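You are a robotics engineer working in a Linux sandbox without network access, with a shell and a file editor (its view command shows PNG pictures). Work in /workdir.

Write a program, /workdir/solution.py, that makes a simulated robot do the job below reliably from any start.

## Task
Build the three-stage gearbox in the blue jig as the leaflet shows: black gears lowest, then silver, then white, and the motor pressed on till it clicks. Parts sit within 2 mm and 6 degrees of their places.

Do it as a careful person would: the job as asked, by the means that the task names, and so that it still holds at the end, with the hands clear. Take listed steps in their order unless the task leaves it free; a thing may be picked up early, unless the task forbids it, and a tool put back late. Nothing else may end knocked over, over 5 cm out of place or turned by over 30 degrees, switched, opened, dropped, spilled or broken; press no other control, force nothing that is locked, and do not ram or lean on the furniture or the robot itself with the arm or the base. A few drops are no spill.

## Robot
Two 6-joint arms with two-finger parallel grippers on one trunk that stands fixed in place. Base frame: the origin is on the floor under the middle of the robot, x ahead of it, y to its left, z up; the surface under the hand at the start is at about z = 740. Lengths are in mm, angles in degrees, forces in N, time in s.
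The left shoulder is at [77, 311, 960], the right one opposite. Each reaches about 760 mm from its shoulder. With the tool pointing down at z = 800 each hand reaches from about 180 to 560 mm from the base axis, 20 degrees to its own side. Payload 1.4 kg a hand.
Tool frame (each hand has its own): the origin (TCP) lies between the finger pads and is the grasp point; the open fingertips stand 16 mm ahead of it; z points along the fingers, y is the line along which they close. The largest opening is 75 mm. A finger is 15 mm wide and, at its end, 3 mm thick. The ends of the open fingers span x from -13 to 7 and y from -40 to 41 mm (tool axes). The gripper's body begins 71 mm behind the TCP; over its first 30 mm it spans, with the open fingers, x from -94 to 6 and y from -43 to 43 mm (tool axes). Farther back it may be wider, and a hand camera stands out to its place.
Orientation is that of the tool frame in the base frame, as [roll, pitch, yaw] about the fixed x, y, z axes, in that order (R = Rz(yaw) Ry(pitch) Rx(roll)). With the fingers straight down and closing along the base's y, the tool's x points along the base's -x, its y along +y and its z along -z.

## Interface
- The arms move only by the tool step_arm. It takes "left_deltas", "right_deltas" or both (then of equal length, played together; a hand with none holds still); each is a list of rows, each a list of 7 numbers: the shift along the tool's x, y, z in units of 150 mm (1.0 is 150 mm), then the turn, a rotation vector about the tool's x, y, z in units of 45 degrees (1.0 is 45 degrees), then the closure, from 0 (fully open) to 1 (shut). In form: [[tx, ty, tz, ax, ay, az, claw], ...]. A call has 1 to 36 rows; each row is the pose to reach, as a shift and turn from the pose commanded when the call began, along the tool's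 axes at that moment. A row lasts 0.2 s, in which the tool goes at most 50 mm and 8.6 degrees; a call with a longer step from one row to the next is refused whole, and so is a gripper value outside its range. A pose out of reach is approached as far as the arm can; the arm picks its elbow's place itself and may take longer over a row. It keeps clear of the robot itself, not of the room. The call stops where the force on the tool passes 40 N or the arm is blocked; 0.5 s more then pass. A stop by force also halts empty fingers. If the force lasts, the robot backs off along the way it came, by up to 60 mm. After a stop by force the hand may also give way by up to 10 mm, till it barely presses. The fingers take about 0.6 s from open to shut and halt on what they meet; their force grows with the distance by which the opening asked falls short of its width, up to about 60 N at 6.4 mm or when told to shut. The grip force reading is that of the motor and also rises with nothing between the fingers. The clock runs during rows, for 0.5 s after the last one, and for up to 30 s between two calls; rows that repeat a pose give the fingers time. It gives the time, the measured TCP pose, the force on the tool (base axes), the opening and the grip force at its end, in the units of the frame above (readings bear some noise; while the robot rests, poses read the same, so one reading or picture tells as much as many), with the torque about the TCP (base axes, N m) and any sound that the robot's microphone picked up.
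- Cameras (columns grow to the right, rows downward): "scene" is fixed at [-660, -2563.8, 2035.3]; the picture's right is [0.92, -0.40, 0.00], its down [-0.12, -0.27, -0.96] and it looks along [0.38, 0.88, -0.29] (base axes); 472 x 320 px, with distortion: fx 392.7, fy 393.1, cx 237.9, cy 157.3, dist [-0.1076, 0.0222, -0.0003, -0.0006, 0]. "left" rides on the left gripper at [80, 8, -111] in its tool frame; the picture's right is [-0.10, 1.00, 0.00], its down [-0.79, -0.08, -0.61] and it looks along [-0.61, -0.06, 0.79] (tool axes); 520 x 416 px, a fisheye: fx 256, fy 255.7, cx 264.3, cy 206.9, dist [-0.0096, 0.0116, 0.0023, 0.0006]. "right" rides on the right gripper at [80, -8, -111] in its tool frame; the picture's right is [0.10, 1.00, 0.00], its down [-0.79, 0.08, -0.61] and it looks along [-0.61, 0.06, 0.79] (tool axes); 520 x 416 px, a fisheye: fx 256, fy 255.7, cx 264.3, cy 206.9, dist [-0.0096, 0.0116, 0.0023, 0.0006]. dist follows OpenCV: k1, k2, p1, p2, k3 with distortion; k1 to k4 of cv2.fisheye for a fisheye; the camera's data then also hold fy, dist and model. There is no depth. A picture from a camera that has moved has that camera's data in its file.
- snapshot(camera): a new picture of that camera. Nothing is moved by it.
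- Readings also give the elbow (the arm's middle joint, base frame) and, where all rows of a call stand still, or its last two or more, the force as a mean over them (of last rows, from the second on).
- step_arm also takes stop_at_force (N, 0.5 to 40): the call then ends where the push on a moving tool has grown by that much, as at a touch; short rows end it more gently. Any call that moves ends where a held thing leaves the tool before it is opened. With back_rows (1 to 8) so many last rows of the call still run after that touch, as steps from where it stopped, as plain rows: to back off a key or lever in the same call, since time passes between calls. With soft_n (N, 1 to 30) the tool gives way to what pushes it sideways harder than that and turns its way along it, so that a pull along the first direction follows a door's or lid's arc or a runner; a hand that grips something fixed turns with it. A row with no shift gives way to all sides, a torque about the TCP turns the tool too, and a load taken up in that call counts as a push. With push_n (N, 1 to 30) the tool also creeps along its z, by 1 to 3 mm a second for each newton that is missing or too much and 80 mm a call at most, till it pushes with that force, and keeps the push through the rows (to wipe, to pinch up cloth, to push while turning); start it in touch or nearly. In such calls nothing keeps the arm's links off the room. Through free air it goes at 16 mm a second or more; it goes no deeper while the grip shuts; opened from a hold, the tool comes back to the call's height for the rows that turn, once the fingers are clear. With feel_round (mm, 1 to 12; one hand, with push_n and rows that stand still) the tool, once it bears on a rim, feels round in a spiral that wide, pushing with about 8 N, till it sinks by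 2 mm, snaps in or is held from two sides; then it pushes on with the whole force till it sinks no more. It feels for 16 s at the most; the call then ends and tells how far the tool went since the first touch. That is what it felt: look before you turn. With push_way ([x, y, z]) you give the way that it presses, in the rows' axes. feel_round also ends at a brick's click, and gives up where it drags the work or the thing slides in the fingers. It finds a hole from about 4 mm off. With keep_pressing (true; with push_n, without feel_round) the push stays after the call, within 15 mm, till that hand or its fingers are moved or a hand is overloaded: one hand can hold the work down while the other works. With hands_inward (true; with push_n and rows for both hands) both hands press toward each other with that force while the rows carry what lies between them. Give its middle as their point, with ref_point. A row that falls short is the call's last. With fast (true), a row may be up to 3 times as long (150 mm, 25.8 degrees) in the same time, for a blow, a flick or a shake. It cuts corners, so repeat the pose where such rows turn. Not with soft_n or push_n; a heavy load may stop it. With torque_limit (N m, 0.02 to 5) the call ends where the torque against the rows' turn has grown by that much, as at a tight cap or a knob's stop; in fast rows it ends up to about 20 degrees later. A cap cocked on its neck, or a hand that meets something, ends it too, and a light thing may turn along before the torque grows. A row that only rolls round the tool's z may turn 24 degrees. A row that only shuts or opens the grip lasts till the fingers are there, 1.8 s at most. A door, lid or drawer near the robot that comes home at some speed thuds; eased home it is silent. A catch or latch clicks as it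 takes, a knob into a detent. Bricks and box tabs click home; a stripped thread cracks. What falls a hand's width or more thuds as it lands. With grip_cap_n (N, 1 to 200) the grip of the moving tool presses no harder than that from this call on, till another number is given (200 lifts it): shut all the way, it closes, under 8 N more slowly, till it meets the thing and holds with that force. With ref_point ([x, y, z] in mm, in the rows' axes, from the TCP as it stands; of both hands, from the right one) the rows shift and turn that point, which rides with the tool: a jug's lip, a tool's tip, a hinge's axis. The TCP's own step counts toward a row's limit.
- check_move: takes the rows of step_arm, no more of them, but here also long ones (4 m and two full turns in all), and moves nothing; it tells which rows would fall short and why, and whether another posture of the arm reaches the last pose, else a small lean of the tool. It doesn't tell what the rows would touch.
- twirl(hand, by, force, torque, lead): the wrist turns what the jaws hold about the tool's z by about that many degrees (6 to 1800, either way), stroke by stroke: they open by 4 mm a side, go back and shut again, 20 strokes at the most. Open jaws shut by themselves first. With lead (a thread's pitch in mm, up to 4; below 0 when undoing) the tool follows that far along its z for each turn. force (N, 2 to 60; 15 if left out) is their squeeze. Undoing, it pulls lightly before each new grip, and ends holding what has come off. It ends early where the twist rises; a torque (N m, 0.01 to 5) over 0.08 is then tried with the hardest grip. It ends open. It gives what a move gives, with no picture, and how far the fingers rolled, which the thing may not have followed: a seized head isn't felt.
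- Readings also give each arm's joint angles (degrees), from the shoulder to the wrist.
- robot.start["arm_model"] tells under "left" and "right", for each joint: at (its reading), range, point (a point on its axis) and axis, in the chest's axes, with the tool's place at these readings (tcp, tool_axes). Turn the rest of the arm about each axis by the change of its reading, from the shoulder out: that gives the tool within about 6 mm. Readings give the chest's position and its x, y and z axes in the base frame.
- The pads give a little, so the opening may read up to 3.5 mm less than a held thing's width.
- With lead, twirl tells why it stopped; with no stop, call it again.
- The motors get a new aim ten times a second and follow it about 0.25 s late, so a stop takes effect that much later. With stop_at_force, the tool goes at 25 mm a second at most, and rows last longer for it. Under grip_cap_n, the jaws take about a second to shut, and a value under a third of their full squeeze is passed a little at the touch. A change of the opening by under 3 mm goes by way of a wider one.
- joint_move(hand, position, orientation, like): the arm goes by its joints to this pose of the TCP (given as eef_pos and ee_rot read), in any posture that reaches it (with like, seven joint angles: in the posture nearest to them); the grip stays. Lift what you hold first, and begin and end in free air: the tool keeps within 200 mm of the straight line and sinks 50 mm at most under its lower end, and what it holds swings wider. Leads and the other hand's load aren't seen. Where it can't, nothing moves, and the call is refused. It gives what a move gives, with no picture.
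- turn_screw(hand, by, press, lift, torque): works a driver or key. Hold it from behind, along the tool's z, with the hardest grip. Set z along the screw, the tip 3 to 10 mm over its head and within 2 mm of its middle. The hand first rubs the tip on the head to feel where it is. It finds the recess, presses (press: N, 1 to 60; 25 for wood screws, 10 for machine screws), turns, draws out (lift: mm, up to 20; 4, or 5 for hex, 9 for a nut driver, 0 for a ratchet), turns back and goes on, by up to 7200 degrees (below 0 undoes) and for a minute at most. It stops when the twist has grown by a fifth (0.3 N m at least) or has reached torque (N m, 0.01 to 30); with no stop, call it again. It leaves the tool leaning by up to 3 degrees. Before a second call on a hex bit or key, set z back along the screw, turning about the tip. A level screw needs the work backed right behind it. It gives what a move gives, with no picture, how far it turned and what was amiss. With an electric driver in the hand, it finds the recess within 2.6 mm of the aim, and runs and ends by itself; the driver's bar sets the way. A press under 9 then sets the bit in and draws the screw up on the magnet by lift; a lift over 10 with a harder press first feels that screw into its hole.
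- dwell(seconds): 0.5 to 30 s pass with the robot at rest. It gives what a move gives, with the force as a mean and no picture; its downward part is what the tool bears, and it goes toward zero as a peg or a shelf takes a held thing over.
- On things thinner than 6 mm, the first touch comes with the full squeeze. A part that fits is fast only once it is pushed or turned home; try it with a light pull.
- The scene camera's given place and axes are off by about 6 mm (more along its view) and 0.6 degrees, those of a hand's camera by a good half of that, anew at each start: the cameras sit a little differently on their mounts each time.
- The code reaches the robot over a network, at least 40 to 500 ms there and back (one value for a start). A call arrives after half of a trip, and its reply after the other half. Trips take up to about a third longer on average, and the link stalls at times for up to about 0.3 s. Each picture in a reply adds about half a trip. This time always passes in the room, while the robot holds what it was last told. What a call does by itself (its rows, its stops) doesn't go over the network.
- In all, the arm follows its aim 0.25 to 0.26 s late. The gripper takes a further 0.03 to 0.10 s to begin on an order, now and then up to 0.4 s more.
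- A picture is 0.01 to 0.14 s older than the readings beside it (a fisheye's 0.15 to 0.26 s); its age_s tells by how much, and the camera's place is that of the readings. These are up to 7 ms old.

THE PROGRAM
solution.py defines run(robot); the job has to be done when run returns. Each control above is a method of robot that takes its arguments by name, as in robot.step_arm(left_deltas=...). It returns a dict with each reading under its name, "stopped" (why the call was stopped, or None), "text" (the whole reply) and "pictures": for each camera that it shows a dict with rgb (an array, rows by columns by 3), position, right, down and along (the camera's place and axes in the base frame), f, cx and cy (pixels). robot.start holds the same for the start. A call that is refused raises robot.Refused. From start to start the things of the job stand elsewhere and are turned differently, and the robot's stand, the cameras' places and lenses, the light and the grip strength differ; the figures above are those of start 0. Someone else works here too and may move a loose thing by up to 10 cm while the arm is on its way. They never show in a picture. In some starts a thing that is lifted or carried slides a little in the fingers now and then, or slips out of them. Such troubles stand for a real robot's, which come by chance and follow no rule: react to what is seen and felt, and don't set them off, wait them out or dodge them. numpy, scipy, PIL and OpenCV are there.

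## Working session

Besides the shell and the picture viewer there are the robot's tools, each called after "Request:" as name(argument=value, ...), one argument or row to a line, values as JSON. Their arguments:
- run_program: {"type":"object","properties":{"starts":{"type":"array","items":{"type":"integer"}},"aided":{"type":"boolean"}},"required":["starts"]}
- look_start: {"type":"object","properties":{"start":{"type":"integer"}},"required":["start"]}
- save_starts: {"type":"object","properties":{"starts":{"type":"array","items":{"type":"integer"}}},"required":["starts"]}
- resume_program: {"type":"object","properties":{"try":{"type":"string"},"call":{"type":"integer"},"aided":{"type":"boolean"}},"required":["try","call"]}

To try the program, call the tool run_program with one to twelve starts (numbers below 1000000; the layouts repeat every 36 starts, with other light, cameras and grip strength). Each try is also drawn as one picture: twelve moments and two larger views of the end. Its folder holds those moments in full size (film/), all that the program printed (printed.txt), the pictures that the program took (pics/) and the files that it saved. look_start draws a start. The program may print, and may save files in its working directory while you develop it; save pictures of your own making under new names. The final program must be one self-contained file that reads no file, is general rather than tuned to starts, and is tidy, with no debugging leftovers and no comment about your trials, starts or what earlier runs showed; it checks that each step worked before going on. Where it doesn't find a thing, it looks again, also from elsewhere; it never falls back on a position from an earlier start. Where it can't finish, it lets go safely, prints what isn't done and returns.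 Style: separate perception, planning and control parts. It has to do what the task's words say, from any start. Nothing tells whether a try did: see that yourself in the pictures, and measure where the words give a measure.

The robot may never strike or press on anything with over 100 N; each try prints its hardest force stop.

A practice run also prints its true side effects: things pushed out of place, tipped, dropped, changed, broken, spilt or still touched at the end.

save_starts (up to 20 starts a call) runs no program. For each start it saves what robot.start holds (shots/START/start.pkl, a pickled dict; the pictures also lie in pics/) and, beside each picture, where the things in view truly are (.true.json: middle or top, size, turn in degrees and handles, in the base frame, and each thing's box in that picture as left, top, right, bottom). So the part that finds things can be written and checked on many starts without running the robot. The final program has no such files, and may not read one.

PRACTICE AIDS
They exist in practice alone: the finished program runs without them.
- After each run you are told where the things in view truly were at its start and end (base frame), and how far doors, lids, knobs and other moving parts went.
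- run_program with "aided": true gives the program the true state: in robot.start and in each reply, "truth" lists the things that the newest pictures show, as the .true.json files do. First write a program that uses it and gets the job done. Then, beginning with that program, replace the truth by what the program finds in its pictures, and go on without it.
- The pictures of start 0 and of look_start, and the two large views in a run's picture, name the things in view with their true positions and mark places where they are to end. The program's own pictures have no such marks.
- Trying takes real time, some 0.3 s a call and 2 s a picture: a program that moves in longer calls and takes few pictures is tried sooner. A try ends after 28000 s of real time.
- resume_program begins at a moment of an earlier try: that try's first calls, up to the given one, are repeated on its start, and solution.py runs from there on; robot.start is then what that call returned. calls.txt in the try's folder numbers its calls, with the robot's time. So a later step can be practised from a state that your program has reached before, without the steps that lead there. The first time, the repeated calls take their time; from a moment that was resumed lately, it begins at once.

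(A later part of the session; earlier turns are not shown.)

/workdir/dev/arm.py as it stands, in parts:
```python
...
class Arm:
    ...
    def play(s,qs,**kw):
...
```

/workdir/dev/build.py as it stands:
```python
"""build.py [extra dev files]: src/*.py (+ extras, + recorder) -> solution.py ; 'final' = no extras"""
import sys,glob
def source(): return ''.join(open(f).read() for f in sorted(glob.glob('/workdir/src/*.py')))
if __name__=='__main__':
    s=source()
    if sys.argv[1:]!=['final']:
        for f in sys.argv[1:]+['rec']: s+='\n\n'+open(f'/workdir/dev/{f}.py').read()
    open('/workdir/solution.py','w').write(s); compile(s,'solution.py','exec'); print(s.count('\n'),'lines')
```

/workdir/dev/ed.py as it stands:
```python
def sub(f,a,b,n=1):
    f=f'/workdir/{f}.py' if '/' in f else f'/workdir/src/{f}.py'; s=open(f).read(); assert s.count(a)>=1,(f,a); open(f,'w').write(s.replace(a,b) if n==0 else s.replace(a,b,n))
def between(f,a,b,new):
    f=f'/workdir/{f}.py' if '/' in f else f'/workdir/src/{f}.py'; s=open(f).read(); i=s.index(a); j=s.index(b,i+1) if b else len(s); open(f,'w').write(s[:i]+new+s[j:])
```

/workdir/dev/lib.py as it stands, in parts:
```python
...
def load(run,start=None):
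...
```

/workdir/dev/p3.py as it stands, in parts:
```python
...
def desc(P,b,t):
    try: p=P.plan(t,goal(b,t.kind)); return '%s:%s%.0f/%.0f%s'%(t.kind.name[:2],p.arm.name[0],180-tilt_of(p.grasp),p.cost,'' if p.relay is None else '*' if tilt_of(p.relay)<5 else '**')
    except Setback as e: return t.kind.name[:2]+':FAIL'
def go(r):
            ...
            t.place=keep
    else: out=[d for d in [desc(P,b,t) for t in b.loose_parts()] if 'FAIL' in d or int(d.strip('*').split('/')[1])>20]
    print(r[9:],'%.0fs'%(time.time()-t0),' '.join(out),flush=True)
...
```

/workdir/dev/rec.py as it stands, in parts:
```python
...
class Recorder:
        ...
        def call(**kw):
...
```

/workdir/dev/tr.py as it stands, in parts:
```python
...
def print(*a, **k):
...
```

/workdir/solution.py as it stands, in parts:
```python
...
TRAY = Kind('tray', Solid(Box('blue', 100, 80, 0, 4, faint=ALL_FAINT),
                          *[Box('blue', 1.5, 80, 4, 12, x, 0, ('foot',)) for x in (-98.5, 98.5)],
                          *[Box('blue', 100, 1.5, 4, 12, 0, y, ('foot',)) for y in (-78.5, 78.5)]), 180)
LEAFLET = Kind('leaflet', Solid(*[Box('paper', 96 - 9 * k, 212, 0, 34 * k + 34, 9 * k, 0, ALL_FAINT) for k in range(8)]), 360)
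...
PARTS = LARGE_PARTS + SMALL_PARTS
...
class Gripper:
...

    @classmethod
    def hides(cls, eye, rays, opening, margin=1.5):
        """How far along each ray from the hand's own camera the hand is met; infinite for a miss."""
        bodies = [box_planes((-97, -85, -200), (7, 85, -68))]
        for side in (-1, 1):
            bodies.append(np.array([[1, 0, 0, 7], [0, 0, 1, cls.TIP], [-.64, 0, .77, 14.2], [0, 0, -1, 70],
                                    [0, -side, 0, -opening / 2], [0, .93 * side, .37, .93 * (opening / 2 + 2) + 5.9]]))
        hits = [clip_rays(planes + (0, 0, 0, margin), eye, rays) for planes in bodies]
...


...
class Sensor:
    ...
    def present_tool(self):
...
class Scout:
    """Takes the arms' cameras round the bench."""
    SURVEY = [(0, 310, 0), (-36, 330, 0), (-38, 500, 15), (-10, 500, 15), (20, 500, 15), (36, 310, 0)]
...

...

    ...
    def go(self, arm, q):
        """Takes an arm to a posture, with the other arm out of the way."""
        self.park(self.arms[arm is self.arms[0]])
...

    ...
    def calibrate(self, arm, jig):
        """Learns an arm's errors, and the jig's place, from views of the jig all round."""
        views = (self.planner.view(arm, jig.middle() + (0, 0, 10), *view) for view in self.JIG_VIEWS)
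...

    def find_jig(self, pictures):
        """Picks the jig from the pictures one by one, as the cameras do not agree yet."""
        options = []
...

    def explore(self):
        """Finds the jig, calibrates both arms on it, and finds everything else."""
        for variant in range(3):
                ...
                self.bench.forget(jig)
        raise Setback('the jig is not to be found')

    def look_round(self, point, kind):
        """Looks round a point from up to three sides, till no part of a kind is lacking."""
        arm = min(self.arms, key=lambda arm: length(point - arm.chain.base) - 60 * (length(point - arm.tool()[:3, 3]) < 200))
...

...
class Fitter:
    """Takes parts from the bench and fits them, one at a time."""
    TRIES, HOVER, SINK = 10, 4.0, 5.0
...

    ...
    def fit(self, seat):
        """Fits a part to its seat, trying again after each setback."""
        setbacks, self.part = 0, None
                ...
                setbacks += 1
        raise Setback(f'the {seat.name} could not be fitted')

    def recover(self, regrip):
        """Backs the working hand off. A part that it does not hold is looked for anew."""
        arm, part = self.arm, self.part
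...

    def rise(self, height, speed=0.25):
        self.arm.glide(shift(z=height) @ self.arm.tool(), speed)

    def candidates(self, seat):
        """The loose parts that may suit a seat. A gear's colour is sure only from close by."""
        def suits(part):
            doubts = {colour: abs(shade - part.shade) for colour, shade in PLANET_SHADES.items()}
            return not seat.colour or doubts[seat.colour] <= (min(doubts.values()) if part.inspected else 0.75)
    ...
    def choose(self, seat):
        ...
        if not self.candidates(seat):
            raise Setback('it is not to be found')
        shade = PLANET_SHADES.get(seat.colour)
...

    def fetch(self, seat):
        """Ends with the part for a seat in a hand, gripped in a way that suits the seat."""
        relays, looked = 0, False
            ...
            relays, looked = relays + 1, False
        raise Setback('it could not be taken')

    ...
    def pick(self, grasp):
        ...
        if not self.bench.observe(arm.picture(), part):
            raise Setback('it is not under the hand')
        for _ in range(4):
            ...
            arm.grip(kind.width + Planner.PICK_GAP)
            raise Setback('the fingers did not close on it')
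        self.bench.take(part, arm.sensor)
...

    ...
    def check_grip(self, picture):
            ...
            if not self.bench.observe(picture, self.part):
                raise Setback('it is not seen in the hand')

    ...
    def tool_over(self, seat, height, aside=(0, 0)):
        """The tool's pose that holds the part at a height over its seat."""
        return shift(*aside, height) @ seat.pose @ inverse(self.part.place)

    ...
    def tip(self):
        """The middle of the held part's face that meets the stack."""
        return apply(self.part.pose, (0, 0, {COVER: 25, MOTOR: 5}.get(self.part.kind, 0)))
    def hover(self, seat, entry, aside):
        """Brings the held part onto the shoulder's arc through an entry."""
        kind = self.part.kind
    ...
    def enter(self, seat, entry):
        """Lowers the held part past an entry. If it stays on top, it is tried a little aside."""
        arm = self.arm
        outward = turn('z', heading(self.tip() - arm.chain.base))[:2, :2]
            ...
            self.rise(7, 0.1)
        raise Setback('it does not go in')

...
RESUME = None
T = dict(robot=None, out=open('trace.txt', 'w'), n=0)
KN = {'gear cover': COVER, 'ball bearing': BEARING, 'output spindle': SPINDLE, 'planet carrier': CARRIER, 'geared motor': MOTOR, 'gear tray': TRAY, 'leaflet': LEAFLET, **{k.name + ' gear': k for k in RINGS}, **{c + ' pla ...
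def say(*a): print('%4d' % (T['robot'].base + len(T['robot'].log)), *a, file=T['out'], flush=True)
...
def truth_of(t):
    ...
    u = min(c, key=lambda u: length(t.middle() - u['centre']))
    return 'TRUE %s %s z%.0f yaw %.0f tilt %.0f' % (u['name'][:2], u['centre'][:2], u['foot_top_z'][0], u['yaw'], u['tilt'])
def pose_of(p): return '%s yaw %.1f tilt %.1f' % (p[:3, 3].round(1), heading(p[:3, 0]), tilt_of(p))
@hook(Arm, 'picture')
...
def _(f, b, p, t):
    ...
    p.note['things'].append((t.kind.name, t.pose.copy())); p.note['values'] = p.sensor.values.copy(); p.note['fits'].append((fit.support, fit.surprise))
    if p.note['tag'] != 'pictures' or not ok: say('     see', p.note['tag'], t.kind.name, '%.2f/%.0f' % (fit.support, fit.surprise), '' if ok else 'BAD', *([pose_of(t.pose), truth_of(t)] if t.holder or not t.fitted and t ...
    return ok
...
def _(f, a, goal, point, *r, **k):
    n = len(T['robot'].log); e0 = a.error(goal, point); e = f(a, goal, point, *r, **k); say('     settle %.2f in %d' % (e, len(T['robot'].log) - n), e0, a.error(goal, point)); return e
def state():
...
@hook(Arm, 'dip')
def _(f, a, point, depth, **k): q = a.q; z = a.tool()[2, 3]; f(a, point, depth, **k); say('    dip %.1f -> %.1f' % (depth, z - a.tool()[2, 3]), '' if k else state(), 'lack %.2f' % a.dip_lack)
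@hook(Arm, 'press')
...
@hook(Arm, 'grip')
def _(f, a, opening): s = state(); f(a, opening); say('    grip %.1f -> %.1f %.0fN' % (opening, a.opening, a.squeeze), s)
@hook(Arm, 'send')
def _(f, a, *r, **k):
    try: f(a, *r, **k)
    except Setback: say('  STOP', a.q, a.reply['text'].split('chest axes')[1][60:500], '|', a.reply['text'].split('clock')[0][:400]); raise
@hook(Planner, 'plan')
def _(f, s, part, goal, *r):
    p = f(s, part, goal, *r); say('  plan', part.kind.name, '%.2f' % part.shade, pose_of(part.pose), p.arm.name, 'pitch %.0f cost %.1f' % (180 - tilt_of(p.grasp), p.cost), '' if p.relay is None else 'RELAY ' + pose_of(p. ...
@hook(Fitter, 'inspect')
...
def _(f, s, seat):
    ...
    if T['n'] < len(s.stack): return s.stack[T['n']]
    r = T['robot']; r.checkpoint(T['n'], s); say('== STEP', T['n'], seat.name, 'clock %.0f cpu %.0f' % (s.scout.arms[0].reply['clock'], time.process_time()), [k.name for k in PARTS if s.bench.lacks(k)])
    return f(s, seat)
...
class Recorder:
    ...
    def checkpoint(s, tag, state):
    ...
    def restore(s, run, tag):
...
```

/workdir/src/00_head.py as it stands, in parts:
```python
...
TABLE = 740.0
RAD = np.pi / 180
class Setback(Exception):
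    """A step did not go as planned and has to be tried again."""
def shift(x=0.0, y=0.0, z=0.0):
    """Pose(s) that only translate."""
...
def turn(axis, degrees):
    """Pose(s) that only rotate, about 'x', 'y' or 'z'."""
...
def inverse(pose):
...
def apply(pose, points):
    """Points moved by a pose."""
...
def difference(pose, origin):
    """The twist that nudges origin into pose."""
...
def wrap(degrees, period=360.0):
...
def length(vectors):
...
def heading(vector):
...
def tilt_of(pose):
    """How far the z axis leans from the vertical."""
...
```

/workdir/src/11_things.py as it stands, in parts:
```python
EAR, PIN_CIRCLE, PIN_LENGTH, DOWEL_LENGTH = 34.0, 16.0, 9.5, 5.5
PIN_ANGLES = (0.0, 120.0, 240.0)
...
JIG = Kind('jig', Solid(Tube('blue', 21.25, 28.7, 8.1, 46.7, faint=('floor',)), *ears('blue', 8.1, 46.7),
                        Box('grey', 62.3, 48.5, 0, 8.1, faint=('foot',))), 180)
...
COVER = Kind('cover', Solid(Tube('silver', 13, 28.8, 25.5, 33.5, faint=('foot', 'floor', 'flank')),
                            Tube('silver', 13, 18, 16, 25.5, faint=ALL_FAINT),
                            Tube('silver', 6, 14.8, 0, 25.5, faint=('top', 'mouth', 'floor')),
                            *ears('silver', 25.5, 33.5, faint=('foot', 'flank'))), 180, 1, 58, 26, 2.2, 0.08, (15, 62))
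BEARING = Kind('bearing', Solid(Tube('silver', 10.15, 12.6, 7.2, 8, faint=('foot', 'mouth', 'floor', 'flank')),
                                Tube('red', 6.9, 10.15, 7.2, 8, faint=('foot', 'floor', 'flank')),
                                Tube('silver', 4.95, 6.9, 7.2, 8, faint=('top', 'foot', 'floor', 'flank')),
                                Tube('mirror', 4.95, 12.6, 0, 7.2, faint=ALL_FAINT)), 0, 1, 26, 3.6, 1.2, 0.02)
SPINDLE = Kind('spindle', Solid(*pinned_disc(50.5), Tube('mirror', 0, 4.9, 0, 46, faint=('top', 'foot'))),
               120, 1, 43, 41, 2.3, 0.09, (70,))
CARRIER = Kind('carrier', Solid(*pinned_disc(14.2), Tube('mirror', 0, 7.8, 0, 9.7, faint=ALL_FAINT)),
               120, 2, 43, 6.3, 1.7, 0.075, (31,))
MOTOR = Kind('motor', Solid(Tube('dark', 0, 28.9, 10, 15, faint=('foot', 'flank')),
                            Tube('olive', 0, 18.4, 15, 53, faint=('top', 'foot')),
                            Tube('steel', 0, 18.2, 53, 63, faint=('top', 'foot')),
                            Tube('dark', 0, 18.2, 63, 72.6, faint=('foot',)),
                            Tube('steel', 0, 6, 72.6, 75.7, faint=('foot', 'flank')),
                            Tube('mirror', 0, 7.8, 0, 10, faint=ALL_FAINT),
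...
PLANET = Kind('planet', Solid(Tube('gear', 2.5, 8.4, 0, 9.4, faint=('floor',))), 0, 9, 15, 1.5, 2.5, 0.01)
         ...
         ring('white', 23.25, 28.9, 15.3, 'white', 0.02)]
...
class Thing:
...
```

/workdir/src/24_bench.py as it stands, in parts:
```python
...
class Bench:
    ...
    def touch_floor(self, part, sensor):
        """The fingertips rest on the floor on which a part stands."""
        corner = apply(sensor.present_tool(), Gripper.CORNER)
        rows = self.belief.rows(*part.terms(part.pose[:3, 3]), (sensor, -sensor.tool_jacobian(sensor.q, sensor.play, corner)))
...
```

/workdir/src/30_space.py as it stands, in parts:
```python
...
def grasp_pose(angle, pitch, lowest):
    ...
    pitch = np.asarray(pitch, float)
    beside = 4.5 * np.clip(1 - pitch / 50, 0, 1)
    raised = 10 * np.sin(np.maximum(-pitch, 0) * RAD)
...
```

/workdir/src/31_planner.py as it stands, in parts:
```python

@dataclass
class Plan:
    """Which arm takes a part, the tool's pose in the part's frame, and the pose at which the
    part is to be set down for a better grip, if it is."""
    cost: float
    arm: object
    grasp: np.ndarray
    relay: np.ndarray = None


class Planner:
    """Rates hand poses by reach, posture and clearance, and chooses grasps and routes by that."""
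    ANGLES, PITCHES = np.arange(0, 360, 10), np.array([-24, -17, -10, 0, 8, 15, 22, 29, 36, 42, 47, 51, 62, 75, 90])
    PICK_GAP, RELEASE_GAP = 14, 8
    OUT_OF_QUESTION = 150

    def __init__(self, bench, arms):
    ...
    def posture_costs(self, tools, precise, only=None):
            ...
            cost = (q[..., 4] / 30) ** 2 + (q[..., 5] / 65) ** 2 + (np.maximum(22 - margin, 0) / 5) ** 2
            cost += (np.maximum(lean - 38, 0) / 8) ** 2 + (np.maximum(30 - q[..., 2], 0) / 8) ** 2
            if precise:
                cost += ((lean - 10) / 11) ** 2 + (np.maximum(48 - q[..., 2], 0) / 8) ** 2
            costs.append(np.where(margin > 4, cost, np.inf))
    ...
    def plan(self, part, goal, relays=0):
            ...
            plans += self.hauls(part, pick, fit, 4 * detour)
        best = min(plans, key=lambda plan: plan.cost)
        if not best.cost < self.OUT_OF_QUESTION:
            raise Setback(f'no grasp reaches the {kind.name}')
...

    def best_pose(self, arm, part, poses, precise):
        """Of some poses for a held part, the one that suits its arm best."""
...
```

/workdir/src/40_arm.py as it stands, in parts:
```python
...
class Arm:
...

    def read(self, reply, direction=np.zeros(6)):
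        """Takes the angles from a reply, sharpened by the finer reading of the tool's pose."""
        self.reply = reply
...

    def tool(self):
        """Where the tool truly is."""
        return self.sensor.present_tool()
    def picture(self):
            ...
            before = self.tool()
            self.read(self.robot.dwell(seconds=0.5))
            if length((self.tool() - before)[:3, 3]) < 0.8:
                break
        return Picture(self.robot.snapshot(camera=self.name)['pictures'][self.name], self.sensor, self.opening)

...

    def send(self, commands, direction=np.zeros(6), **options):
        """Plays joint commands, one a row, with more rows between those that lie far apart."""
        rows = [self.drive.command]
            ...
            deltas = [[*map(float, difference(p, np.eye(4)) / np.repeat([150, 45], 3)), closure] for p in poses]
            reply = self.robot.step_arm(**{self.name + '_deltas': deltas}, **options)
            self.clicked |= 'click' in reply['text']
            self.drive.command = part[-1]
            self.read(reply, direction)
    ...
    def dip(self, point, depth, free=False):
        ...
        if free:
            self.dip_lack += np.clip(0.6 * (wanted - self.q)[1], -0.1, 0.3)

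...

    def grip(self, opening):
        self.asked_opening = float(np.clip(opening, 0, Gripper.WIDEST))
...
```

```bash
cd /workdir/dev; cp -r ../src ../dev/src_before7; python3 - <<'E'
from ed import *
sub('30_space',"beside = 4.5 * np.clip(1 - pitch / 50, 0, 1)","beside = 4.5 * np.clip(1 - pitch / 50, -1, 1)")
between('31_planner','@dataclass\nclass Plan','class Planner','''@dataclass
class Plan:
    """Which arm takes a part, and the tool's pose in the part's frame. With a relay the part is
    to be set down at that pose for a better grip; with a stroke it is only raked along by that shift."""
    cost: float
    arm: object
    grasp: np.ndarray
    relay: np.ndarray = None
    stroke: np.ndarray = None


''')
sub('31_planner',"""            cost += (np.maximum(lean - 38, 0) / 8) ** 2 + (np.maximum(30 - q[..., 2], 0) / 8) ** 2
""","""            cost += (np.maximum(lean - 38, 0) / 8) ** 2 + (np.maximum(30 - q[..., 2], 0) / 8) ** 2
            cost += (np.arcsin(tools[..., 2, 1].clip(-1, 1)) / RAD / 12) ** 2
""")
sub('31_planner',"""        best = min(plans, key=lambda plan: plan.cost)
""","""        if not min(plan.cost for plan in plans) < self.LAST_RESORT:
            plans += [self.rake(part, arm) for arm in self.arms]
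        best = min(plans, key=lambda plan: plan.cost)
""")
sub('31_planner',"    OUT_OF_QUESTION = 150\n","    LAST_RESORT, OUT_OF_QUESTION = 100, 150\n")
sub('31_planner',"""    def best_pose(self""",'''    def rake(self, part, arm):
        """The plan that hooks shut fingers over a part's top edge, to draw it nearer or onto its foot."""
        outward = part.middle() - arm.chain.base
        way = turn('z', heading(-part.pose[:3, 2] if tilt_of(part.pose) > 10 else -outward))[:3, 0]
        rims = apply(part.pose, part.kind.shape.rims)
        hook = rims[np.argmax(rims[:, 2] - 0.3 * rims @ way)] - 2 * way
        pitches, rolls = np.meshgrid(range(0, 76, 3), range(-90, 91, 15))
        tools = shift(*hook) @ turn('z', heading(outward)) @ turn('y', 180 - pitches) @ turn('z', rolls) @ shift(*-Gripper.CORNER)
        costs = self.costs(tools, part, 0, only=arm)[0] + self.posture_costs(shift(*45 * way) @ tools, False, arm)[0] / 4
        best = np.unravel_index(costs.argmin(), costs.shape)
        return Plan(self.LAST_RESORT + costs[best] / 4, arm, inverse(part.pose) @ tools[best], stroke=45 * way)

    def best_pose(self''')

sub('40_arm',"""    def tool(self):
        \"\"\"Where the tool truly is.""",'''    def call(self, control, **arguments):
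        """Calls one of the robot's controls, and listens for a latch."""
        try:
            reply = getattr(self.robot, control)(**arguments)
        except self.robot.Refused as refusal:
            raise Setback(f'the robot refused: {refusal}') from refusal
        self.clicked |= any(sound in str(reply.get('heard')) for sound in ('snap', 'click'))
        return reply

    def tool(self):
        """Where the tool truly is.''')
sub('40_arm',"self.read(self.robot.dwell(seconds=0.5))","self.read(self.call('dwell', seconds=0.5))")
sub('40_arm',"self.robot.snapshot(camera=self.name)","self.call('snapshot', camera=self.name)")
sub('40_arm',"""            reply = self.robot.step_arm(**{self.name + '_deltas': deltas}, **options)
            self.clicked |= 'click' in reply['text']
""","""            reply = self.call('step_arm', **{self.name + '_deltas': deltas})
""")
sub('40_arm',"direction=np.zeros(6), **options):\n        \"\"\"Plays","direction=np.zeros(6)):\n        \"\"\"Plays")
sub('40_arm',"np.clip(0.6 * (wanted - self.q)[1], -0.1, 0.3)","np.clip(0.3 * (wanted - self.q)[1], -0.15, 0.15)")
sub('40_arm',"""    def grip(self, opening):""",'''    def rise(self, height, speed=0.25):
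        self.glide(shift(z=height) @ self.tool(), speed)

    def fingertips(self):
        return apply(self.tool(), Gripper.CORNER)

    def grip(self, opening):''')
E
cat > /workdir/src/50_job.py <<'E'


# ================================================================ the job

@dataclass(eq=False)
class Seat:
    """Where a part belongs: at its home in the jig's frame, resting on the part in another seat.

    Coming down, the part meets a pin, a bore or a dowel at each of the entry heights. It is let
    go at the release height, and may then lie beside its home by the play, a twist.
    """
    name: str
    kind: Kind
    base: 'Seat'
    home: np.ndarray
    entries: tuple = ()
    release: float = 1.0
    play: tuple = (.3, .3, .3, .3, .3, .5)
    colour: str = None
    part: Thing = None

    @property
    def offset(self):
        return inverse(self.base.home) @ self.home

    @property
    def pose(self):
        return self.base.part.pose @ self.offset

    def suits(self, part):
        """Whether a part may be one for this seat. A gear's colour is sure only from close by."""
        darkest, lightest = PLANET_SHADES.get(self.colour, (-np.inf, np.inf))
        doubt = 0 if part.inspected else 0.3
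        return part.kind is self.kind and darkest - doubt <= part.shade <= lightest + doubt


def leaflet():
    """The jig and then the seats, in the order of the leaflet's steps. One pin of each disc points away from the robot."""
    pins = turn('z', -90)
    jig = Seat('jig', JIG, None, np.eye(4))
    housing = Seat('cover', COVER, jig, shift(z=22), (14, DOWEL_LENGTH))
    disc = Seat('spindle', SPINDLE, housing, pins @ shift(z=13), (46,), 3, (.3, .3, .3, .3, .3, 3))
    seats = [jig, housing, Seat('bearing', BEARING, housing, shift(z=51), (5,), 2), disc]
    for colour, ring, planet_height, ring_height in zip(PLANET_SHADES, RINGS, (64, 79, 94), (56, 74, 89)):
        if colour != 'black':
            disc = Seat(f'carrier for the {colour} stage', CARRIER, jig, pins @ shift(z=planet_height - 14.5), (9,), 4, (1, 1, .3, .3, .3, 3))
            seats.append(disc)
        for number, angle in enumerate(PIN_ANGLES, 1):
            home = pins @ turn('z', angle) @ shift(PIN_CIRCLE, 0, planet_height)
            seats.append(Seat(f'{colour} planet {number}', PLANET, disc, home, (PIN_LENGTH,), 2, (.4, .4, .3, .3, .3, 1), colour))
        housing = Seat(ring.name, ring, housing, shift(z=ring_height), (planet_height + 9.5 - ring_height, DOWEL_LENGTH))
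        seats.append(housing)
    return seats + [Seat('motor', MOTOR, housing, shift(z=95), (7,), 0)]


class Scout:
    """Takes the arms' cameras round the bench."""
    SURVEY = [(0, 310, 0), (-36, 330, 0), (-38, 500, 15), (-10, 500, 15), (20, 500, 15), (36, 310, 0)]
    JIG_VIEWS = [(240, 0, 10, 10), (220, 55, 15, 15), (200, 30, 30, 20), (220, -30, 30, 10), (230, -55, 10, 25), (250, 0, 0, 35)]

    def __init__(self, bench, arms, planner):
        self.bench, self.arms, self.planner = bench, arms, planner
        self.rounds = 0

    def park(self, arm):
        goal = arm.chain.solve(hand_pose(arm.chain, 65 * arm.side, 330, 980, 0))
        if abs(arm.q - goal).max() > 5:
            arm.move(*self.planner.route(arm, goal))

    def go(self, arm, q):
        """Takes an arm to a posture, with the other arm out of the way."""
        self.park(self.arms[arm is self.arms[0]])
        arm.move(*self.planner.route(arm, q), rest=2)

    def pictures(self, arm, postures):
        """A picture from each of the postures that the arm can get to."""
        for q in postures:
            if q is None:
                continue
            try:
                self.go(arm, q)
            except Setback as setback:
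                print(f'A view is left out: {setback}.')
            else:
                yield arm.picture()

    def survey(self):
        """Pictures of the whole bench, each time from other places."""
        swing, roll = wrap(12 * self.rounds, 36), 25 * (self.rounds % 2)
        self.rounds += 1
        return [picture for arm in self.arms for picture in self.pictures(arm, [
            arm.chain.solve(hand_pose(arm.chain, (azimuth + swing) * arm.side, radius, TABLE + 190, pitch, roll))
            for azimuth, radius, pitch in self.SURVEY])]

    def calibrate(self, arm, jig, earlier):
        """Learns an arm's errors, and the jig's place, from views of the jig all round."""
        pictures, seen = [picture for picture in earlier if picture.sensor is arm.sensor], 0
        for picture in self.pictures(arm, (self.planner.view(arm, jig.middle() + (0, 0, 10), *view) for view in self.JIG_VIEWS)):
            seen += self.bench.observe(picture, jig)
            pictures.append(picture)
        if seen >= 3:
            self.bench.see_fingers(pictures)
        return seen >= 3

    def find_jig(self, pictures):
        """Picks the jig from the pictures one by one, as the cameras do not agree yet."""
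        options = []
        for picture in pictures:
            for guess in Finder(self.bench, [picture]).find([JIG]):
                options.append((guess.density * guess.gain, guess.thing.pose))
                self.bench.forget(guess.thing)
        if not options:
            return None
        pose = max(options, key=lambda option: option[0])[1]
        yaw = 90 + wrap(heading(pose[:3, 0]) - 90, 180)
        return self.bench.add(Thing(JIG, shift(*pose[:2, 3], TABLE) @ turn('z', yaw)), [15, 15, .1, .03, .03, 7])

    def explore(self):
        """Finds the jig, calibrates both arms on it, and finds everything else."""
        for _ in range(3):
            pictures = self.survey()
            jig = self.find_jig(pictures)
            if jig and all(self.calibrate(arm, jig, pictures) for arm in self.arms[::-1]):
                self.bench.table = Table()
                finder = Finder(self.bench, pictures)
                finder.find_fixtures(jig)
                finder.find_parts()
                return jig
            if jig:
                self.bench.forget(jig)
        raise Setback('the jig is not to be found')

    def look_round(self, point, kind):
        """Looks round a point from up to three sides, till no part of a kind is lacking."""
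        arm = min(self.arms, key=lambda arm: length(point - arm.chain.base) - 60 * (length(point - arm.tool()[:3, 3]) < 200))
        point = np.r_[point[:2], TABLE]
        for picture in self.pictures(arm, (self.planner.view(arm, point, 290, roll, 5, 5) for roll in (0, 60, -60))):
            Finder(self.bench, [picture]).find_parts()
            if not self.bench.lacks(kind):
                return

    def look_everywhere(self, kind):
        """Finds all loose parts anew. If one of a kind is still lacking, mirages get another chance."""
        pictures = self.survey()
        for part in self.bench.loose_parts():
            self.bench.forget(part)
        finder = Finder(self.bench, pictures)
        finder.find_parts()
        if self.bench.lacks(kind):
            self.bench.mirages.clear()
            finder.find_parts()


class Fitter:
    """Takes parts from the bench and fits them, one at a time."""
    TRIES, HOVER, SINK = 10, 4.0, 5.0
    PROBES = [(0, 0), (0, 0), (-1.6, 0), (1.6, 0), (0, 1.6), (0, -1.6)]
    HAND_WEIGHTS = (1, 1, .1, .25, .25, .15)

    def __init__(self, bench, planner, scout, seats):
        self.bench, self.planner, self.scout, self.seats = bench, planner, scout, seats
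        self.arm = self.part = None

    @property
    def holding(self):
        return bool(self.part and self.part.holder)

    @property
    def stack(self):
        return [seat.part for seat in self.seats if seat.part]

    def on_stack(self, part):
        return length((part.middle() - self.stack[0].middle())[:2]) < 32

    def fit(self, seat):
        """Fits a part to its seat, trying again after each setback."""
        setbacks = 0
        for _ in range(self.TRIES):
            try:
                if setbacks:
                    self.recover(regrip=setbacks > 1)
                if not self.holding:
                    setbacks = 0
                    self.fetch(seat)
                self.insert(seat)
                self.check_seat(seat)
            except Setback as setback:
                print(f'The {seat.name} is tried again: {setback}.')
                setbacks += 1
            else:
                seat.part, self.part = self.part, None
                return
        raise Setback(f'the {seat.name} could not be fitted')

    def recover(self, regrip):
        """Backs the working hand off. A part that it does not hold is looked for anew."""
        arm, part = self.arm, self.part
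        if not part:
            return
        arm.grip(arm.asked_opening)
        if self.holding and arm.opening < part.kind.width - 4:
            self.let_go(0)
            self.bench.forget(part)
        elif not self.holding and not self.on_stack(part):
            self.bench.forget(part)
        if part not in self.bench.things:
            self.part = None
        if arm.tool()[2, 3] < TABLE + 190:
            arm.rise(35)
        if not self.part:
            self.scout.look_round(part.middle(), part.kind)
        elif self.holding and regrip:
            self.set_down(self.planner.spare_pose(arm, part))

    # ------------------------------------------------------------ fetching a part

    def choose(self, seat):
        """The loose part for a seat; if none is known, it is looked for. The darkest gears go first."""
        if not any(map(seat.suits, self.bench.loose_parts())):
            self.part = None
            self.scout.look_everywhere(seat.kind)
        parts = list(filter(seat.suits, self.bench.loose_parts()))
        if not parts:
            raise Setback('it is not to be found')
        return min(parts, key=lambda part: part.shade * bool(seat.colour) - 0.25 * (part is self.part) - 9 * self.on_stack(part))

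    def fetch(self, seat):
        """Ends with the part for a seat in a hand, gripped in a way that suits the seat."""
        relays, seen = 0, None
        for _ in range(14):
            part = self.part = self.choose(seat)
            plan = self.planner.plan(part, shift(z=seat.release) @ seat.pose, relays)
            arm = self.arm = plan.arm
            above = shift(z=max(42, part.kind.shape.height - part.kind.grip_height + 22)) @ part.pose @ plan.grasp
            way = difference(above, arm.tool())
            arm.asked_opening = min(part.kind.width + Planner.PICK_GAP, Gripper.WIDEST)
            if part is not seen or length(way[:3]) > 12 or length(way[3:]) > 12:
                self.scout.go(arm, arm.aim(above))
            if part is not seen or length(way[:3]) > 60:
                seen = self.inspect()
            elif plan.stroke is not None:
                self.rake(plan)
            else:
                self.pick(plan.grasp)
                if plan.relay is None:
                    return
                self.set_down(plan.relay)
                relays, seen = relays + 1, None
        raise Setback('it could not be taken')

    def inspect(self):
        """Finds the part anew from close by, and returns it. If it has gone, it is looked for nearby."""
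        part, picture = self.part, self.arm.picture()
        if self.on_stack(part):
            self.bench.loosen(part, Bench.LOOSE)
            if self.bench.observe(picture, part):
                return part
        self.bench.forget(part)
        self.part = Finder(self.bench, [picture]).find_near(part.kind, part.middle())
        if self.part:
            self.part.inspected = True
        else:
            self.bench.mirages.append(part)
            self.scout.look_round(part.middle(), part.kind)
        return self.part

    def rake(self, plan):
        """Draws the part along with shut fingers, and looks where it has got to."""
        arm, part = self.arm, self.part
        start = part.pose @ plan.grasp
        arm.grip(0)
        arm.poise(start, arm.fingertips(), 10, self.HAND_WEIGHTS, 1.5, 4)
        arm.dip(arm.fingertips(), (arm.tool() - start)[2, 3] + 8)
        arm.glide(shift(*plan.stroke - (0, 0, 8)) @ start, 0.1, free=False)
        arm.rise(50)
        arm.grip(Gripper.WIDEST)
        self.part = None
        self.bench.forget(part)
        self.scout.look_round(part.middle() + plan.stroke, part.kind)

    def pick(self, grasp):
        """Grips the part and lifts it. Flat parts leave little room, so the floor is felt for first."""
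        arm, part, kind = self.arm, self.part, self.part.kind
        arm.poise(part.pose @ grasp, arm.fingertips(), 10, self.HAND_WEIGHTS, 2.5, 1)
        if not self.bench.observe(arm.picture(), part):
            raise Setback('it is not under the hand')
        if kind in SMALL_PARTS and not self.on_stack(part):
            self.feel_floor(grasp)
        for tries in itertools.count():
            error = arm.error(part.pose @ grasp, arm.fingertips())
            if abs(error[2]) < kind.grip_slack and length(error[:2]) < 3.5:
                break
            if tries > 6:
                raise Setback('the fingers do not get down beside it')
            arm.poise(part.pose @ grasp, arm.fingertips(), 8, self.HAND_WEIGHTS, 0.9, 4)
            arm.dip(arm.fingertips(), -arm.error(part.pose @ grasp, arm.fingertips())[2], free=True)
        arm.grip(kind.width - 6.5)
        if not -3.5 < arm.opening - kind.width < 2:
            arm.grip(kind.width + Planner.PICK_GAP)
            raise Setback('the fingers did not close on it')
        self.bench.take(part, arm.sensor)
        arm.drive.load(kind.mass)
        arm.rise(55 if kind is SPINDLE else 30)

    def feel_floor(self, grasp):
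        """Lowers the open fingers beside the part till they rest on the floor."""
        arm, part = self.arm, self.part
        arm.poise(shift(z=-part.kind.grip_height) @ part.pose @ grasp, arm.fingertips(), 11, self.HAND_WEIGHTS, 0.9, 4)
        arm.dip(arm.fingertips(), arm.fingertips()[2] - part.pose[2, 3] + 3)
        for _ in range(3):
            before = arm.fingertips()[2]
            arm.dip(arm.fingertips(), 7)
            if before - arm.fingertips()[2] < 1.5:
                break
        if arm.fingertips()[2] > part.pose[2, 3] + 5:
            raise Setback('the fingers have met something')
        self.bench.touch_floor(part, arm.sensor)

    def check_grip(self, picture):
        """Finds the held part in a picture; it may have slid in the fingers, or out of them."""
        if self.arm.opening < self.part.kind.width - 4:
            raise Setback('it has slipped out of the fingers')
        for distance in (0.4, 3):
            self.bench.allow_slide(self.part, distance)
            if self.bench.observe(picture, self.part):
                return
        raise Setback('it is not seen in the hand')

    def let_go(self, gap):
        part = self.part
        part.place, part.holder = part.pose, None
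        self.arm.drive.load(0)
        self.arm.grip(part.kind.width + gap)

    def set_down(self, pose):
        """Lays the held part on the mat."""
        arm, part = self.arm, self.part
        self.scout.go(arm, arm.aim(shift(z=25) @ pose @ inverse(part.place)))
        self.bench.allow_slide(part, 2)
        self.bench.observe(arm.picture(), part)
        arm.poise(pose @ inverse(part.place), part.pose[:3, 3], self.HOVER + 1, (.2, .2, .15, .8, .8, .1), 0.9, 4)
        arm.dip(part.pose[:3, 3], (part.pose - pose)[2, 3] + self.SINK)
        self.let_go(Planner.PICK_GAP)
        part.place = shift(*(part.pose - pose)[:2, 3]) @ pose
        self.bench.belief.reset(part, np.diag(Bench.UPRIGHT ** 2))
        arm.rise(part.kind.shape.height - part.kind.grip_height + 20)

    # ------------------------------------------------------------ fitting it

    def look_at_stack(self):
        """Takes a picture and learns from the jig, the top housing part and the top disc in it."""
        picture, stack = self.arm.picture(), self.stack
        housing = [thing for thing in stack[1:] if thing.kind.period == 180]
        discs = [thing for thing in stack if thing.kind.period == 120]
        for thing in stack[:1] + housing[-1:] + discs[-1:]:
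            self.bench.observe(picture, thing)
        return picture

    def insert(self, seat):
        """Takes the held part to its seat and lets it go there. A motor that has clicked on stays on."""
        arm, part = self.arm, self.part
        alike = turn('z', np.arange(0, 360, part.kind.period or 10))
        raised = shift(z=seat.release + 3) @ seat.pose
        part.place = part.place @ inverse(self.planner.best_pose(arm, part, raised @ alike, True)) @ raised
        top = max(apply(thing.pose, thing.kind.shape.rims)[:, 2].max() for thing in self.stack)
        self.scout.go(arm, arm.aim(self.tool_over(seat, top - seat.pose[2, 3] + 12)))
        self.check_grip(self.look_at_stack())
        arm.clicked = False
        try:
            for entry in seat.entries:
                self.enter(seat, entry)
            if part.kind is MOTOR:
                self.click_on()
            else:
                self.lower(seat)
        except Setback:
            if not arm.clicked:
                raise
        self.let_go(Planner.RELEASE_GAP)
        self.unsettle(seat.base)
        self.bench.put(part, seat.base.part, seat.offset, seat.play)
        arm.rise(part.kind.shape.height - part.kind.grip_height + 22)

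    def unsettle(self, seat):
        """Allows for a fitted part's having been pushed about within its play."""
        if seat.kind.period == 120:
            self.bench.loosen(seat.part, np.multiply(seat.play, (.7, .7, 0, 0, 0, .7)))

    def tool_over(self, seat, height, aside=(0, 0)):
        """The tool's pose that holds the part at a height over its seat."""
        return shift(*aside, height) @ seat.pose @ inverse(self.part.place)

    def height(self, seat):
        return self.part.pose[2, 3] - seat.pose[2, 3]

    def tip(self):
        """The middle of the held part's face that meets the stack."""
        return apply(self.part.pose, (0, 0, {COVER: 25, MOTOR: 5}.get(self.part.kind, 0)))

    def weights(self):
        """How much each of the six errors of the held part's pose matters."""
        tilt = 0.15 + self.part.kind.shape.radius / 150
        return 1, 1, .15, tilt, tilt, {0: .02, 120: .3, 180: .6}[self.part.kind.period]

    def hover(self, seat, entry, aside):
        """Brings the held part onto the shoulder's arc through an entry."""
        if entry == seat.entries[0]:
            self.arm.poise(self.tool_over(seat, entry, aside), self.tip(), self.HOVER, self.weights(), 0.8, 3)
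            self.check_grip(self.look_at_stack())
        self.arm.poise(self.tool_over(seat, entry, aside), self.tip(), self.HOVER, self.weights(), 0.45, 6)

    def enter(self, seat, entry):
        """Lowers the held part past an entry. If it stays on top, it is tried a little aside.
        A part that only binds on the dowels drops home when it is let go."""
        arm, dowels = self.arm, entry == DOWEL_LENGTH
        outward = turn('z', heading(self.tip() - arm.chain.base))[:2, :2]
        inside = entry - min(2.5, entry / 3)
        for tries, probe in enumerate(self.PROBES[:2] if dowels else self.PROBES):
            if tries:
                self.unsettle(seat.base)
                arm.rise(7, 0.1)
            self.hover(seat, entry, outward @ probe)
            arm.dip(self.tip(), self.height(seat) - entry + self.SINK)
            if self.height(seat) > inside:
                arm.press(self.tip(), 5)
            if self.height(seat) < inside or arm.clicked:
                return
            self.bench.touch(self.part, seat.base.part, seat.pose[2, 3] + entry - 0.4)
        if not dowels:
            raise Setback('it does not go in')

    def lower(self, seat):
        """Takes the part on down to its release height. What has play is drawn to the middle of it."""
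        if self.height(seat) > seat.release + 10:
            self.arm.glide(self.tool_over(seat, seat.release), 0.06, free=False)
        self.sink(seat)
        if seat.kind in (SPINDLE, CARRIER, PLANET):
            goal = shift(z=seat.release + 1) @ self.stack[0].pose @ seat.home @ inverse(self.part.place)
            self.arm.settle(goal, self.tip(), np.diag(self.weights()), 0.8, 3)
            self.sink(seat)

    def sink(self, seat):
        for _ in range(2):
            if self.height(seat) > seat.release + 2.5:
                self.arm.dip(self.tip(), self.height(seat) - seat.release + 1)

    def click_on(self):
        """Presses the motor on, harder each time, till it has clicked."""
        for force in (6, 12, 20):
            self.arm.press(self.tip(), force)
            if self.arm.clicked:
                return
        raise Setback('it does not click')

    def check_seat(self, seat):
        """Looks whether the part has gone home; in doubt, from other sides too."""
        arm, part = self.arm, self.part
        looks = [self.bench.misplacement(self.look_at_stack(), part)]
        if looks[0][1] < 12 or arm.clicked:
            return
        views = (self.planner.view(arm, part.middle(), 190, roll, 5, 20) for roll in (50, -50))
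        for picture in self.scout.pictures(arm, views):
            self.bench.observe(picture, self.stack[0])
            looks.append(self.bench.misplacement(picture, part))
            if np.median([surprise for _, surprise in looks]) < 20:
                return
        part.place, part.fitted = max((fit for fit, _ in looks), key=lambda fit: fit.support).pose, False
        self.bench.belief.reset(part, np.diag(Bench.LOOSE ** 2))
        raise Setback('it has not gone home')

    def build(self):
        """Fills the seats that are still empty, in their order."""
        if not self.stack:
            self.seats[0].part = self.scout.explore()
        for seat in self.seats:
            if not seat.part:
                self.fit(seat)

    def withdraw(self):
        """Sets down what a hand may still hold, and takes both hands clear."""
        for _ in range(3):
            try:
                if self.holding:
                    self.recover(regrip=True)
                for arm in self.scout.arms:
                    self.scout.park(arm)
                return
            except Setback as setback:
                print(f'The hands are not clear yet: {setback}.')


def run(robot):
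    bench, seats = Bench(), leaflet()
    arms = [Arm(robot, name, bench.belief) for name in ('right', 'left')]
    planner = Planner(bench, arms)
    fitter = Fitter(bench, planner, Scout(bench, arms, planner), seats)
    try:
        fitter.build()
        print('The gearbox is built.')
    except Setback as setback:
        print(f'Not finished: {setback}. Still to fit:', ', '.join(seat.name for seat in seats[1:] if not seat.part))
    fitter.withdraw()
E
cd /workdir/dev; sed -i "s/'' if p.relay is None else '\*' if tilt_of(p.relay)<5 else '\*\*')/'^' if p.stroke is not None else '' if p.relay is None else '*' if tilt_of(p.relay)<5 else '**')/; s/d.strip('\*')/d.strip('*^')/" p3.py; time python3 p3.py
```

```text
0 4s 
1 5s 
5 5s pl:r60/106^ pl:r60/107^
2 5s 
3 3s 
4 5s 
7 3s 
10 5s 
14 5s 
16 5s 
17 5s co:l98/100^
18 4s sp:l51/21* pl:r51/21*
20 5s 
22 4s 
real	0m36.325s
user	1m3.951s
sys	0m4.560s
```

```bash
cd /workdir/dev; python3 - <<'E'
from ed import *
sub('11_things','''    @classmethod
    def hides(''','''    @classmethod
    def lowest(cls, tool):
        """The lowest point between the fingertips."""
        return min(apply(tool, [cls.CORNER, (-2.5, 0, cls.TIP)]), key=lambda point: point[2])

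    @classmethod
    def hides(''')
sub('24_bench',"corner = apply(sensor.present_tool(), Gripper.CORNER)","corner = Gripper.lowest(sensor.present_tool())")
sub('40_arm',"return apply(self.tool(), Gripper.CORNER)","return Gripper.lowest(self.tool())")
sub('50_job',"        self.arm = self.part = None\n","        self.arm, self.part = scout.arms[0], None\n")
sub('50_job',"""                if not self.holding:
                    setbacks = 0
                    self.fetch(seat)
                self.insert(seat)
                self.check_seat(seat)
""","""                if not self.holding and not (self.part and self.part.fitted):
                    setbacks = 0
                    self.fetch(seat)
                if self.holding:
                    self.insert(seat)
                self.check_seat(seat)
""")
E
cat > tr.py <<'E'
import sys, time
RESUME = None
CAP = 2300
T = dict(robot=None, out=open('trace.txt', 'w'), n=0)
KN = {'gear cover': COVER, 'ball bearing': BEARING, 'output spindle': SPINDLE, 'planet carrier': CARRIER, 'geared motor': MOTOR, 'gear tray': TRAY, 'leaflet': LEAFLET, **{k.name + ' gear': k for k in RINGS}, **{c + ' planet gear': PLANET for c in PLANET_SHADES}}
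def say(*a): print('%4d' % (T['robot'].base + len(T['robot'].log)), *a, file=T['out'], flush=True)
def hook(cls, name):
    def deco(g):
        f = getattr(cls, name); setattr(cls, name, lambda *a, **k: g(f, *a, **k))
    return deco
def truth_of(t):
    rep = next((l[2] for l in T['robot'].log[::-1] if l[0] == 'snapshot'), {})
    c = [u for u in rep.get('truth') or [] if KN.get(u['name']) is t.kind]
    if not c: return ''
    u = min(c, key=lambda u: length(t.middle() - u['centre']))
    return 'TRUE %s %s z%.0f yaw %.0f tilt %.0f' % (u['name'][:2], u['centre'][:2], u['foot_top_z'][0], u['yaw'], u['tilt'])
def pose_of(p): return '%s yaw %.1f tilt %.1f' % (p[:3, 3].round(1), heading(p[:3, 0]), tilt_of(p))
@hook(Arm, 'call')
def _(f, a, c, **k):
    r = f(a, c, **k)
    if r.get('heard'): say('  HEARD', r['heard'])
    if r.get('clock', 0) > CAP: raise TimeoutError('clock cap')
    return r
@hook(Arm, 'picture')
def _(f, a):
    p = f(a); r = T['robot']; p.note = dict(tag=sys._getframe(2).f_code.co_name, arm=a.name, call=len(r.log) - 1, play=a.play.copy(), opening=a.opening, values=a.sensor.values.copy(), things=[], fits=[], known=[(t.kind.name, t.pose.copy(), bool(t.holder), t.fitted) for t in T['bench'].things])
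    if p.note['tag'] == 'look_at_stack' or sys._getframe(3).f_code.co_name == 'check_seat': p.note['tag'] = sys._getframe(3).f_code.co_name
    r.notes.append(p.note); return p
@hook(Bench, 'observe')
def _(f, b, p, t):
    T['fit'] = None; ok = f(b, p, t); fit = T['fit']
    p.note['things'].append((t.kind.name, t.pose.copy())); p.note['values'] = p.sensor.values.copy(); p.note['fits'].append((fit.support, fit.surprise))
    if p.note['tag'] != 'pictures' or not ok: say('     see', p.note['tag'], t.kind.name, '%.2f/%.0f' % (fit.support, fit.surprise), '' if ok else 'BAD', *([pose_of(t.pose), truth_of(t)] if t.holder or not t.fitted and t.kind in PARTS or t.kind.period == 120 else []))
    return ok
@hook(Bench, 'fit')
def _(f, b, p, t, *a): T['fit'] = f(b, p, t, *a); return T['fit']
@hook(Bench, 'misplacement')
def _(f, b, p, t):
    fit, s = f(b, p, t); say('   SEAT', t.kind.name, '%.2f/%.0f' % (fit.support, s), difference(fit.pose, t.pose), pose_of(t.pose), truth_of(t)); p.note['things'].append((t.kind.name, fit.pose.copy())); p.note['fits'].append((fit.support, s))
    return fit, s
@hook(Bench, 'touch_floor')
def _(f, b, t, s): say('    floor %.1f' % (Gripper.lowest(s.present_tool())[2] - t.pose[2, 3])); f(b, t, s)
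@hook(Bench, 'take')
def _(f, b, t, s): say('    take %s tips %.1f' % (t.kind.name, Gripper.lowest(s.present_tool())[2] - t.pose[2, 3])); f(b, t, s)
@hook(Arm, 'settle')
def _(f, a, goal, point, *r, **k):
    n = len(T['robot'].log); e0 = a.error(goal, point); e = f(a, goal, point, *r, **k); say('     settle %.2f in %d' % (e, len(T['robot'].log) - n), e0, a.error(goal, point)); return e
def state():
    s = T['fitter']; return (s.arm.error(s.tool_over(T['seat'], 0), s.tip()) if s.holding and T.get('seat') else s.arm.tool()[:3, 3])
@hook(Arm, 'dip')
def _(f, a, point, depth, **k): z = a.tool()[2, 3]; f(a, point, depth, **k); say('    dip %.1f -> %.1f' % (depth, z - a.tool()[2, 3]), '' if k else state(), 'lack %.2f' % a.dip_lack)
@hook(Arm, 'press')
def _(f, a, point, force, **k):
    try: f(a, point, force, **k)
    finally: say('    press', force, state(), a.clicked)
@hook(Arm, 'grip')
def _(f, a, opening): s = state(); f(a, opening); say('    grip %.1f -> %.1f %.0fN' % (opening, a.opening, a.squeeze), s)
@hook(Arm, 'send')
def _(f, a, *r, **k):
    try: f(a, *r, **k)
    except Setback: say('  STOP', a.q, a.reply['text'].split('chest axes')[1][60:400], '|', a.reply['text'].split('clock')[0][:300]); raise
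@hook(Planner, 'plan')
def _(f, s, part, goal, *r):
    p = f(s, part, goal, *r); say('  plan', part.kind.name, '%.2f' % part.shade, pose_of(part.pose), p.arm.name, 'pitch %.0f cost %.1f' % (180 - tilt_of(part.pose @ p.grasp), p.cost), '' if p.relay is None else 'RELAY ' + pose_of(p.relay), '' if p.stroke is None else 'RAKE'); return p
@hook(Fitter, 'inspect')
def _(f, s):
    part = s.part; r = f(s)
    if not r: say('  GONE', part.kind.name, part.middle(), truth_of(part))
    return r
@hook(Fitter, 'hover')
def _(f, s, seat, entry, *r): T['seat'] = seat; say('   hover', entry, *r, 'q', s.arm.q.round()); f(s, seat, entry, *r)
@hook(Fitter, 'recover')
def _(f, s, **k): say(' RECOVER', k, s.holding); f(s, **k)
_print = print
def print(*a, **k):
    if 'file' not in k and T['robot']: say(' PRINT', *a)
    _print(*a, **k)
@hook(Scout, 'look_everywhere')
def _(f, s, *r): say(' SURVEY'); f(s, *r)
@hook(Fitter, 'fit')
def _(f, s, seat):
    n = s.seats.index(seat); T['fitter'], T['seat'] = s, None
    r = T['robot']; r.checkpoint(n, s); say('== STEP', n, seat.name, 'clock %.0f cpu %.0f' % (s.scout.arms[0].reply['clock'], time.process_time()), [k.name for k in PARTS if s.bench.lacks(k)])
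    return f(s, seat)
@hook(Bench, '__init__')
def _(f, b): f(b); T['bench'] = b
@hook(Scout, 'explore')
def _(f, s):
    j = f(s); say('jig', pose_of(j.pose)); return j
_plain = run
def run(robot):
    T['robot'] = robot
    if not RESUME: return _plain(robot)
    s = robot.restore(*RESUME); T['bench'] = s.bench; s.build(); s.withdraw()
E
cd ..; python3 dev/build.py tr; python3 -m pyflakes solution.py 2>/dev/null | head
```

```text
2433 lines
```

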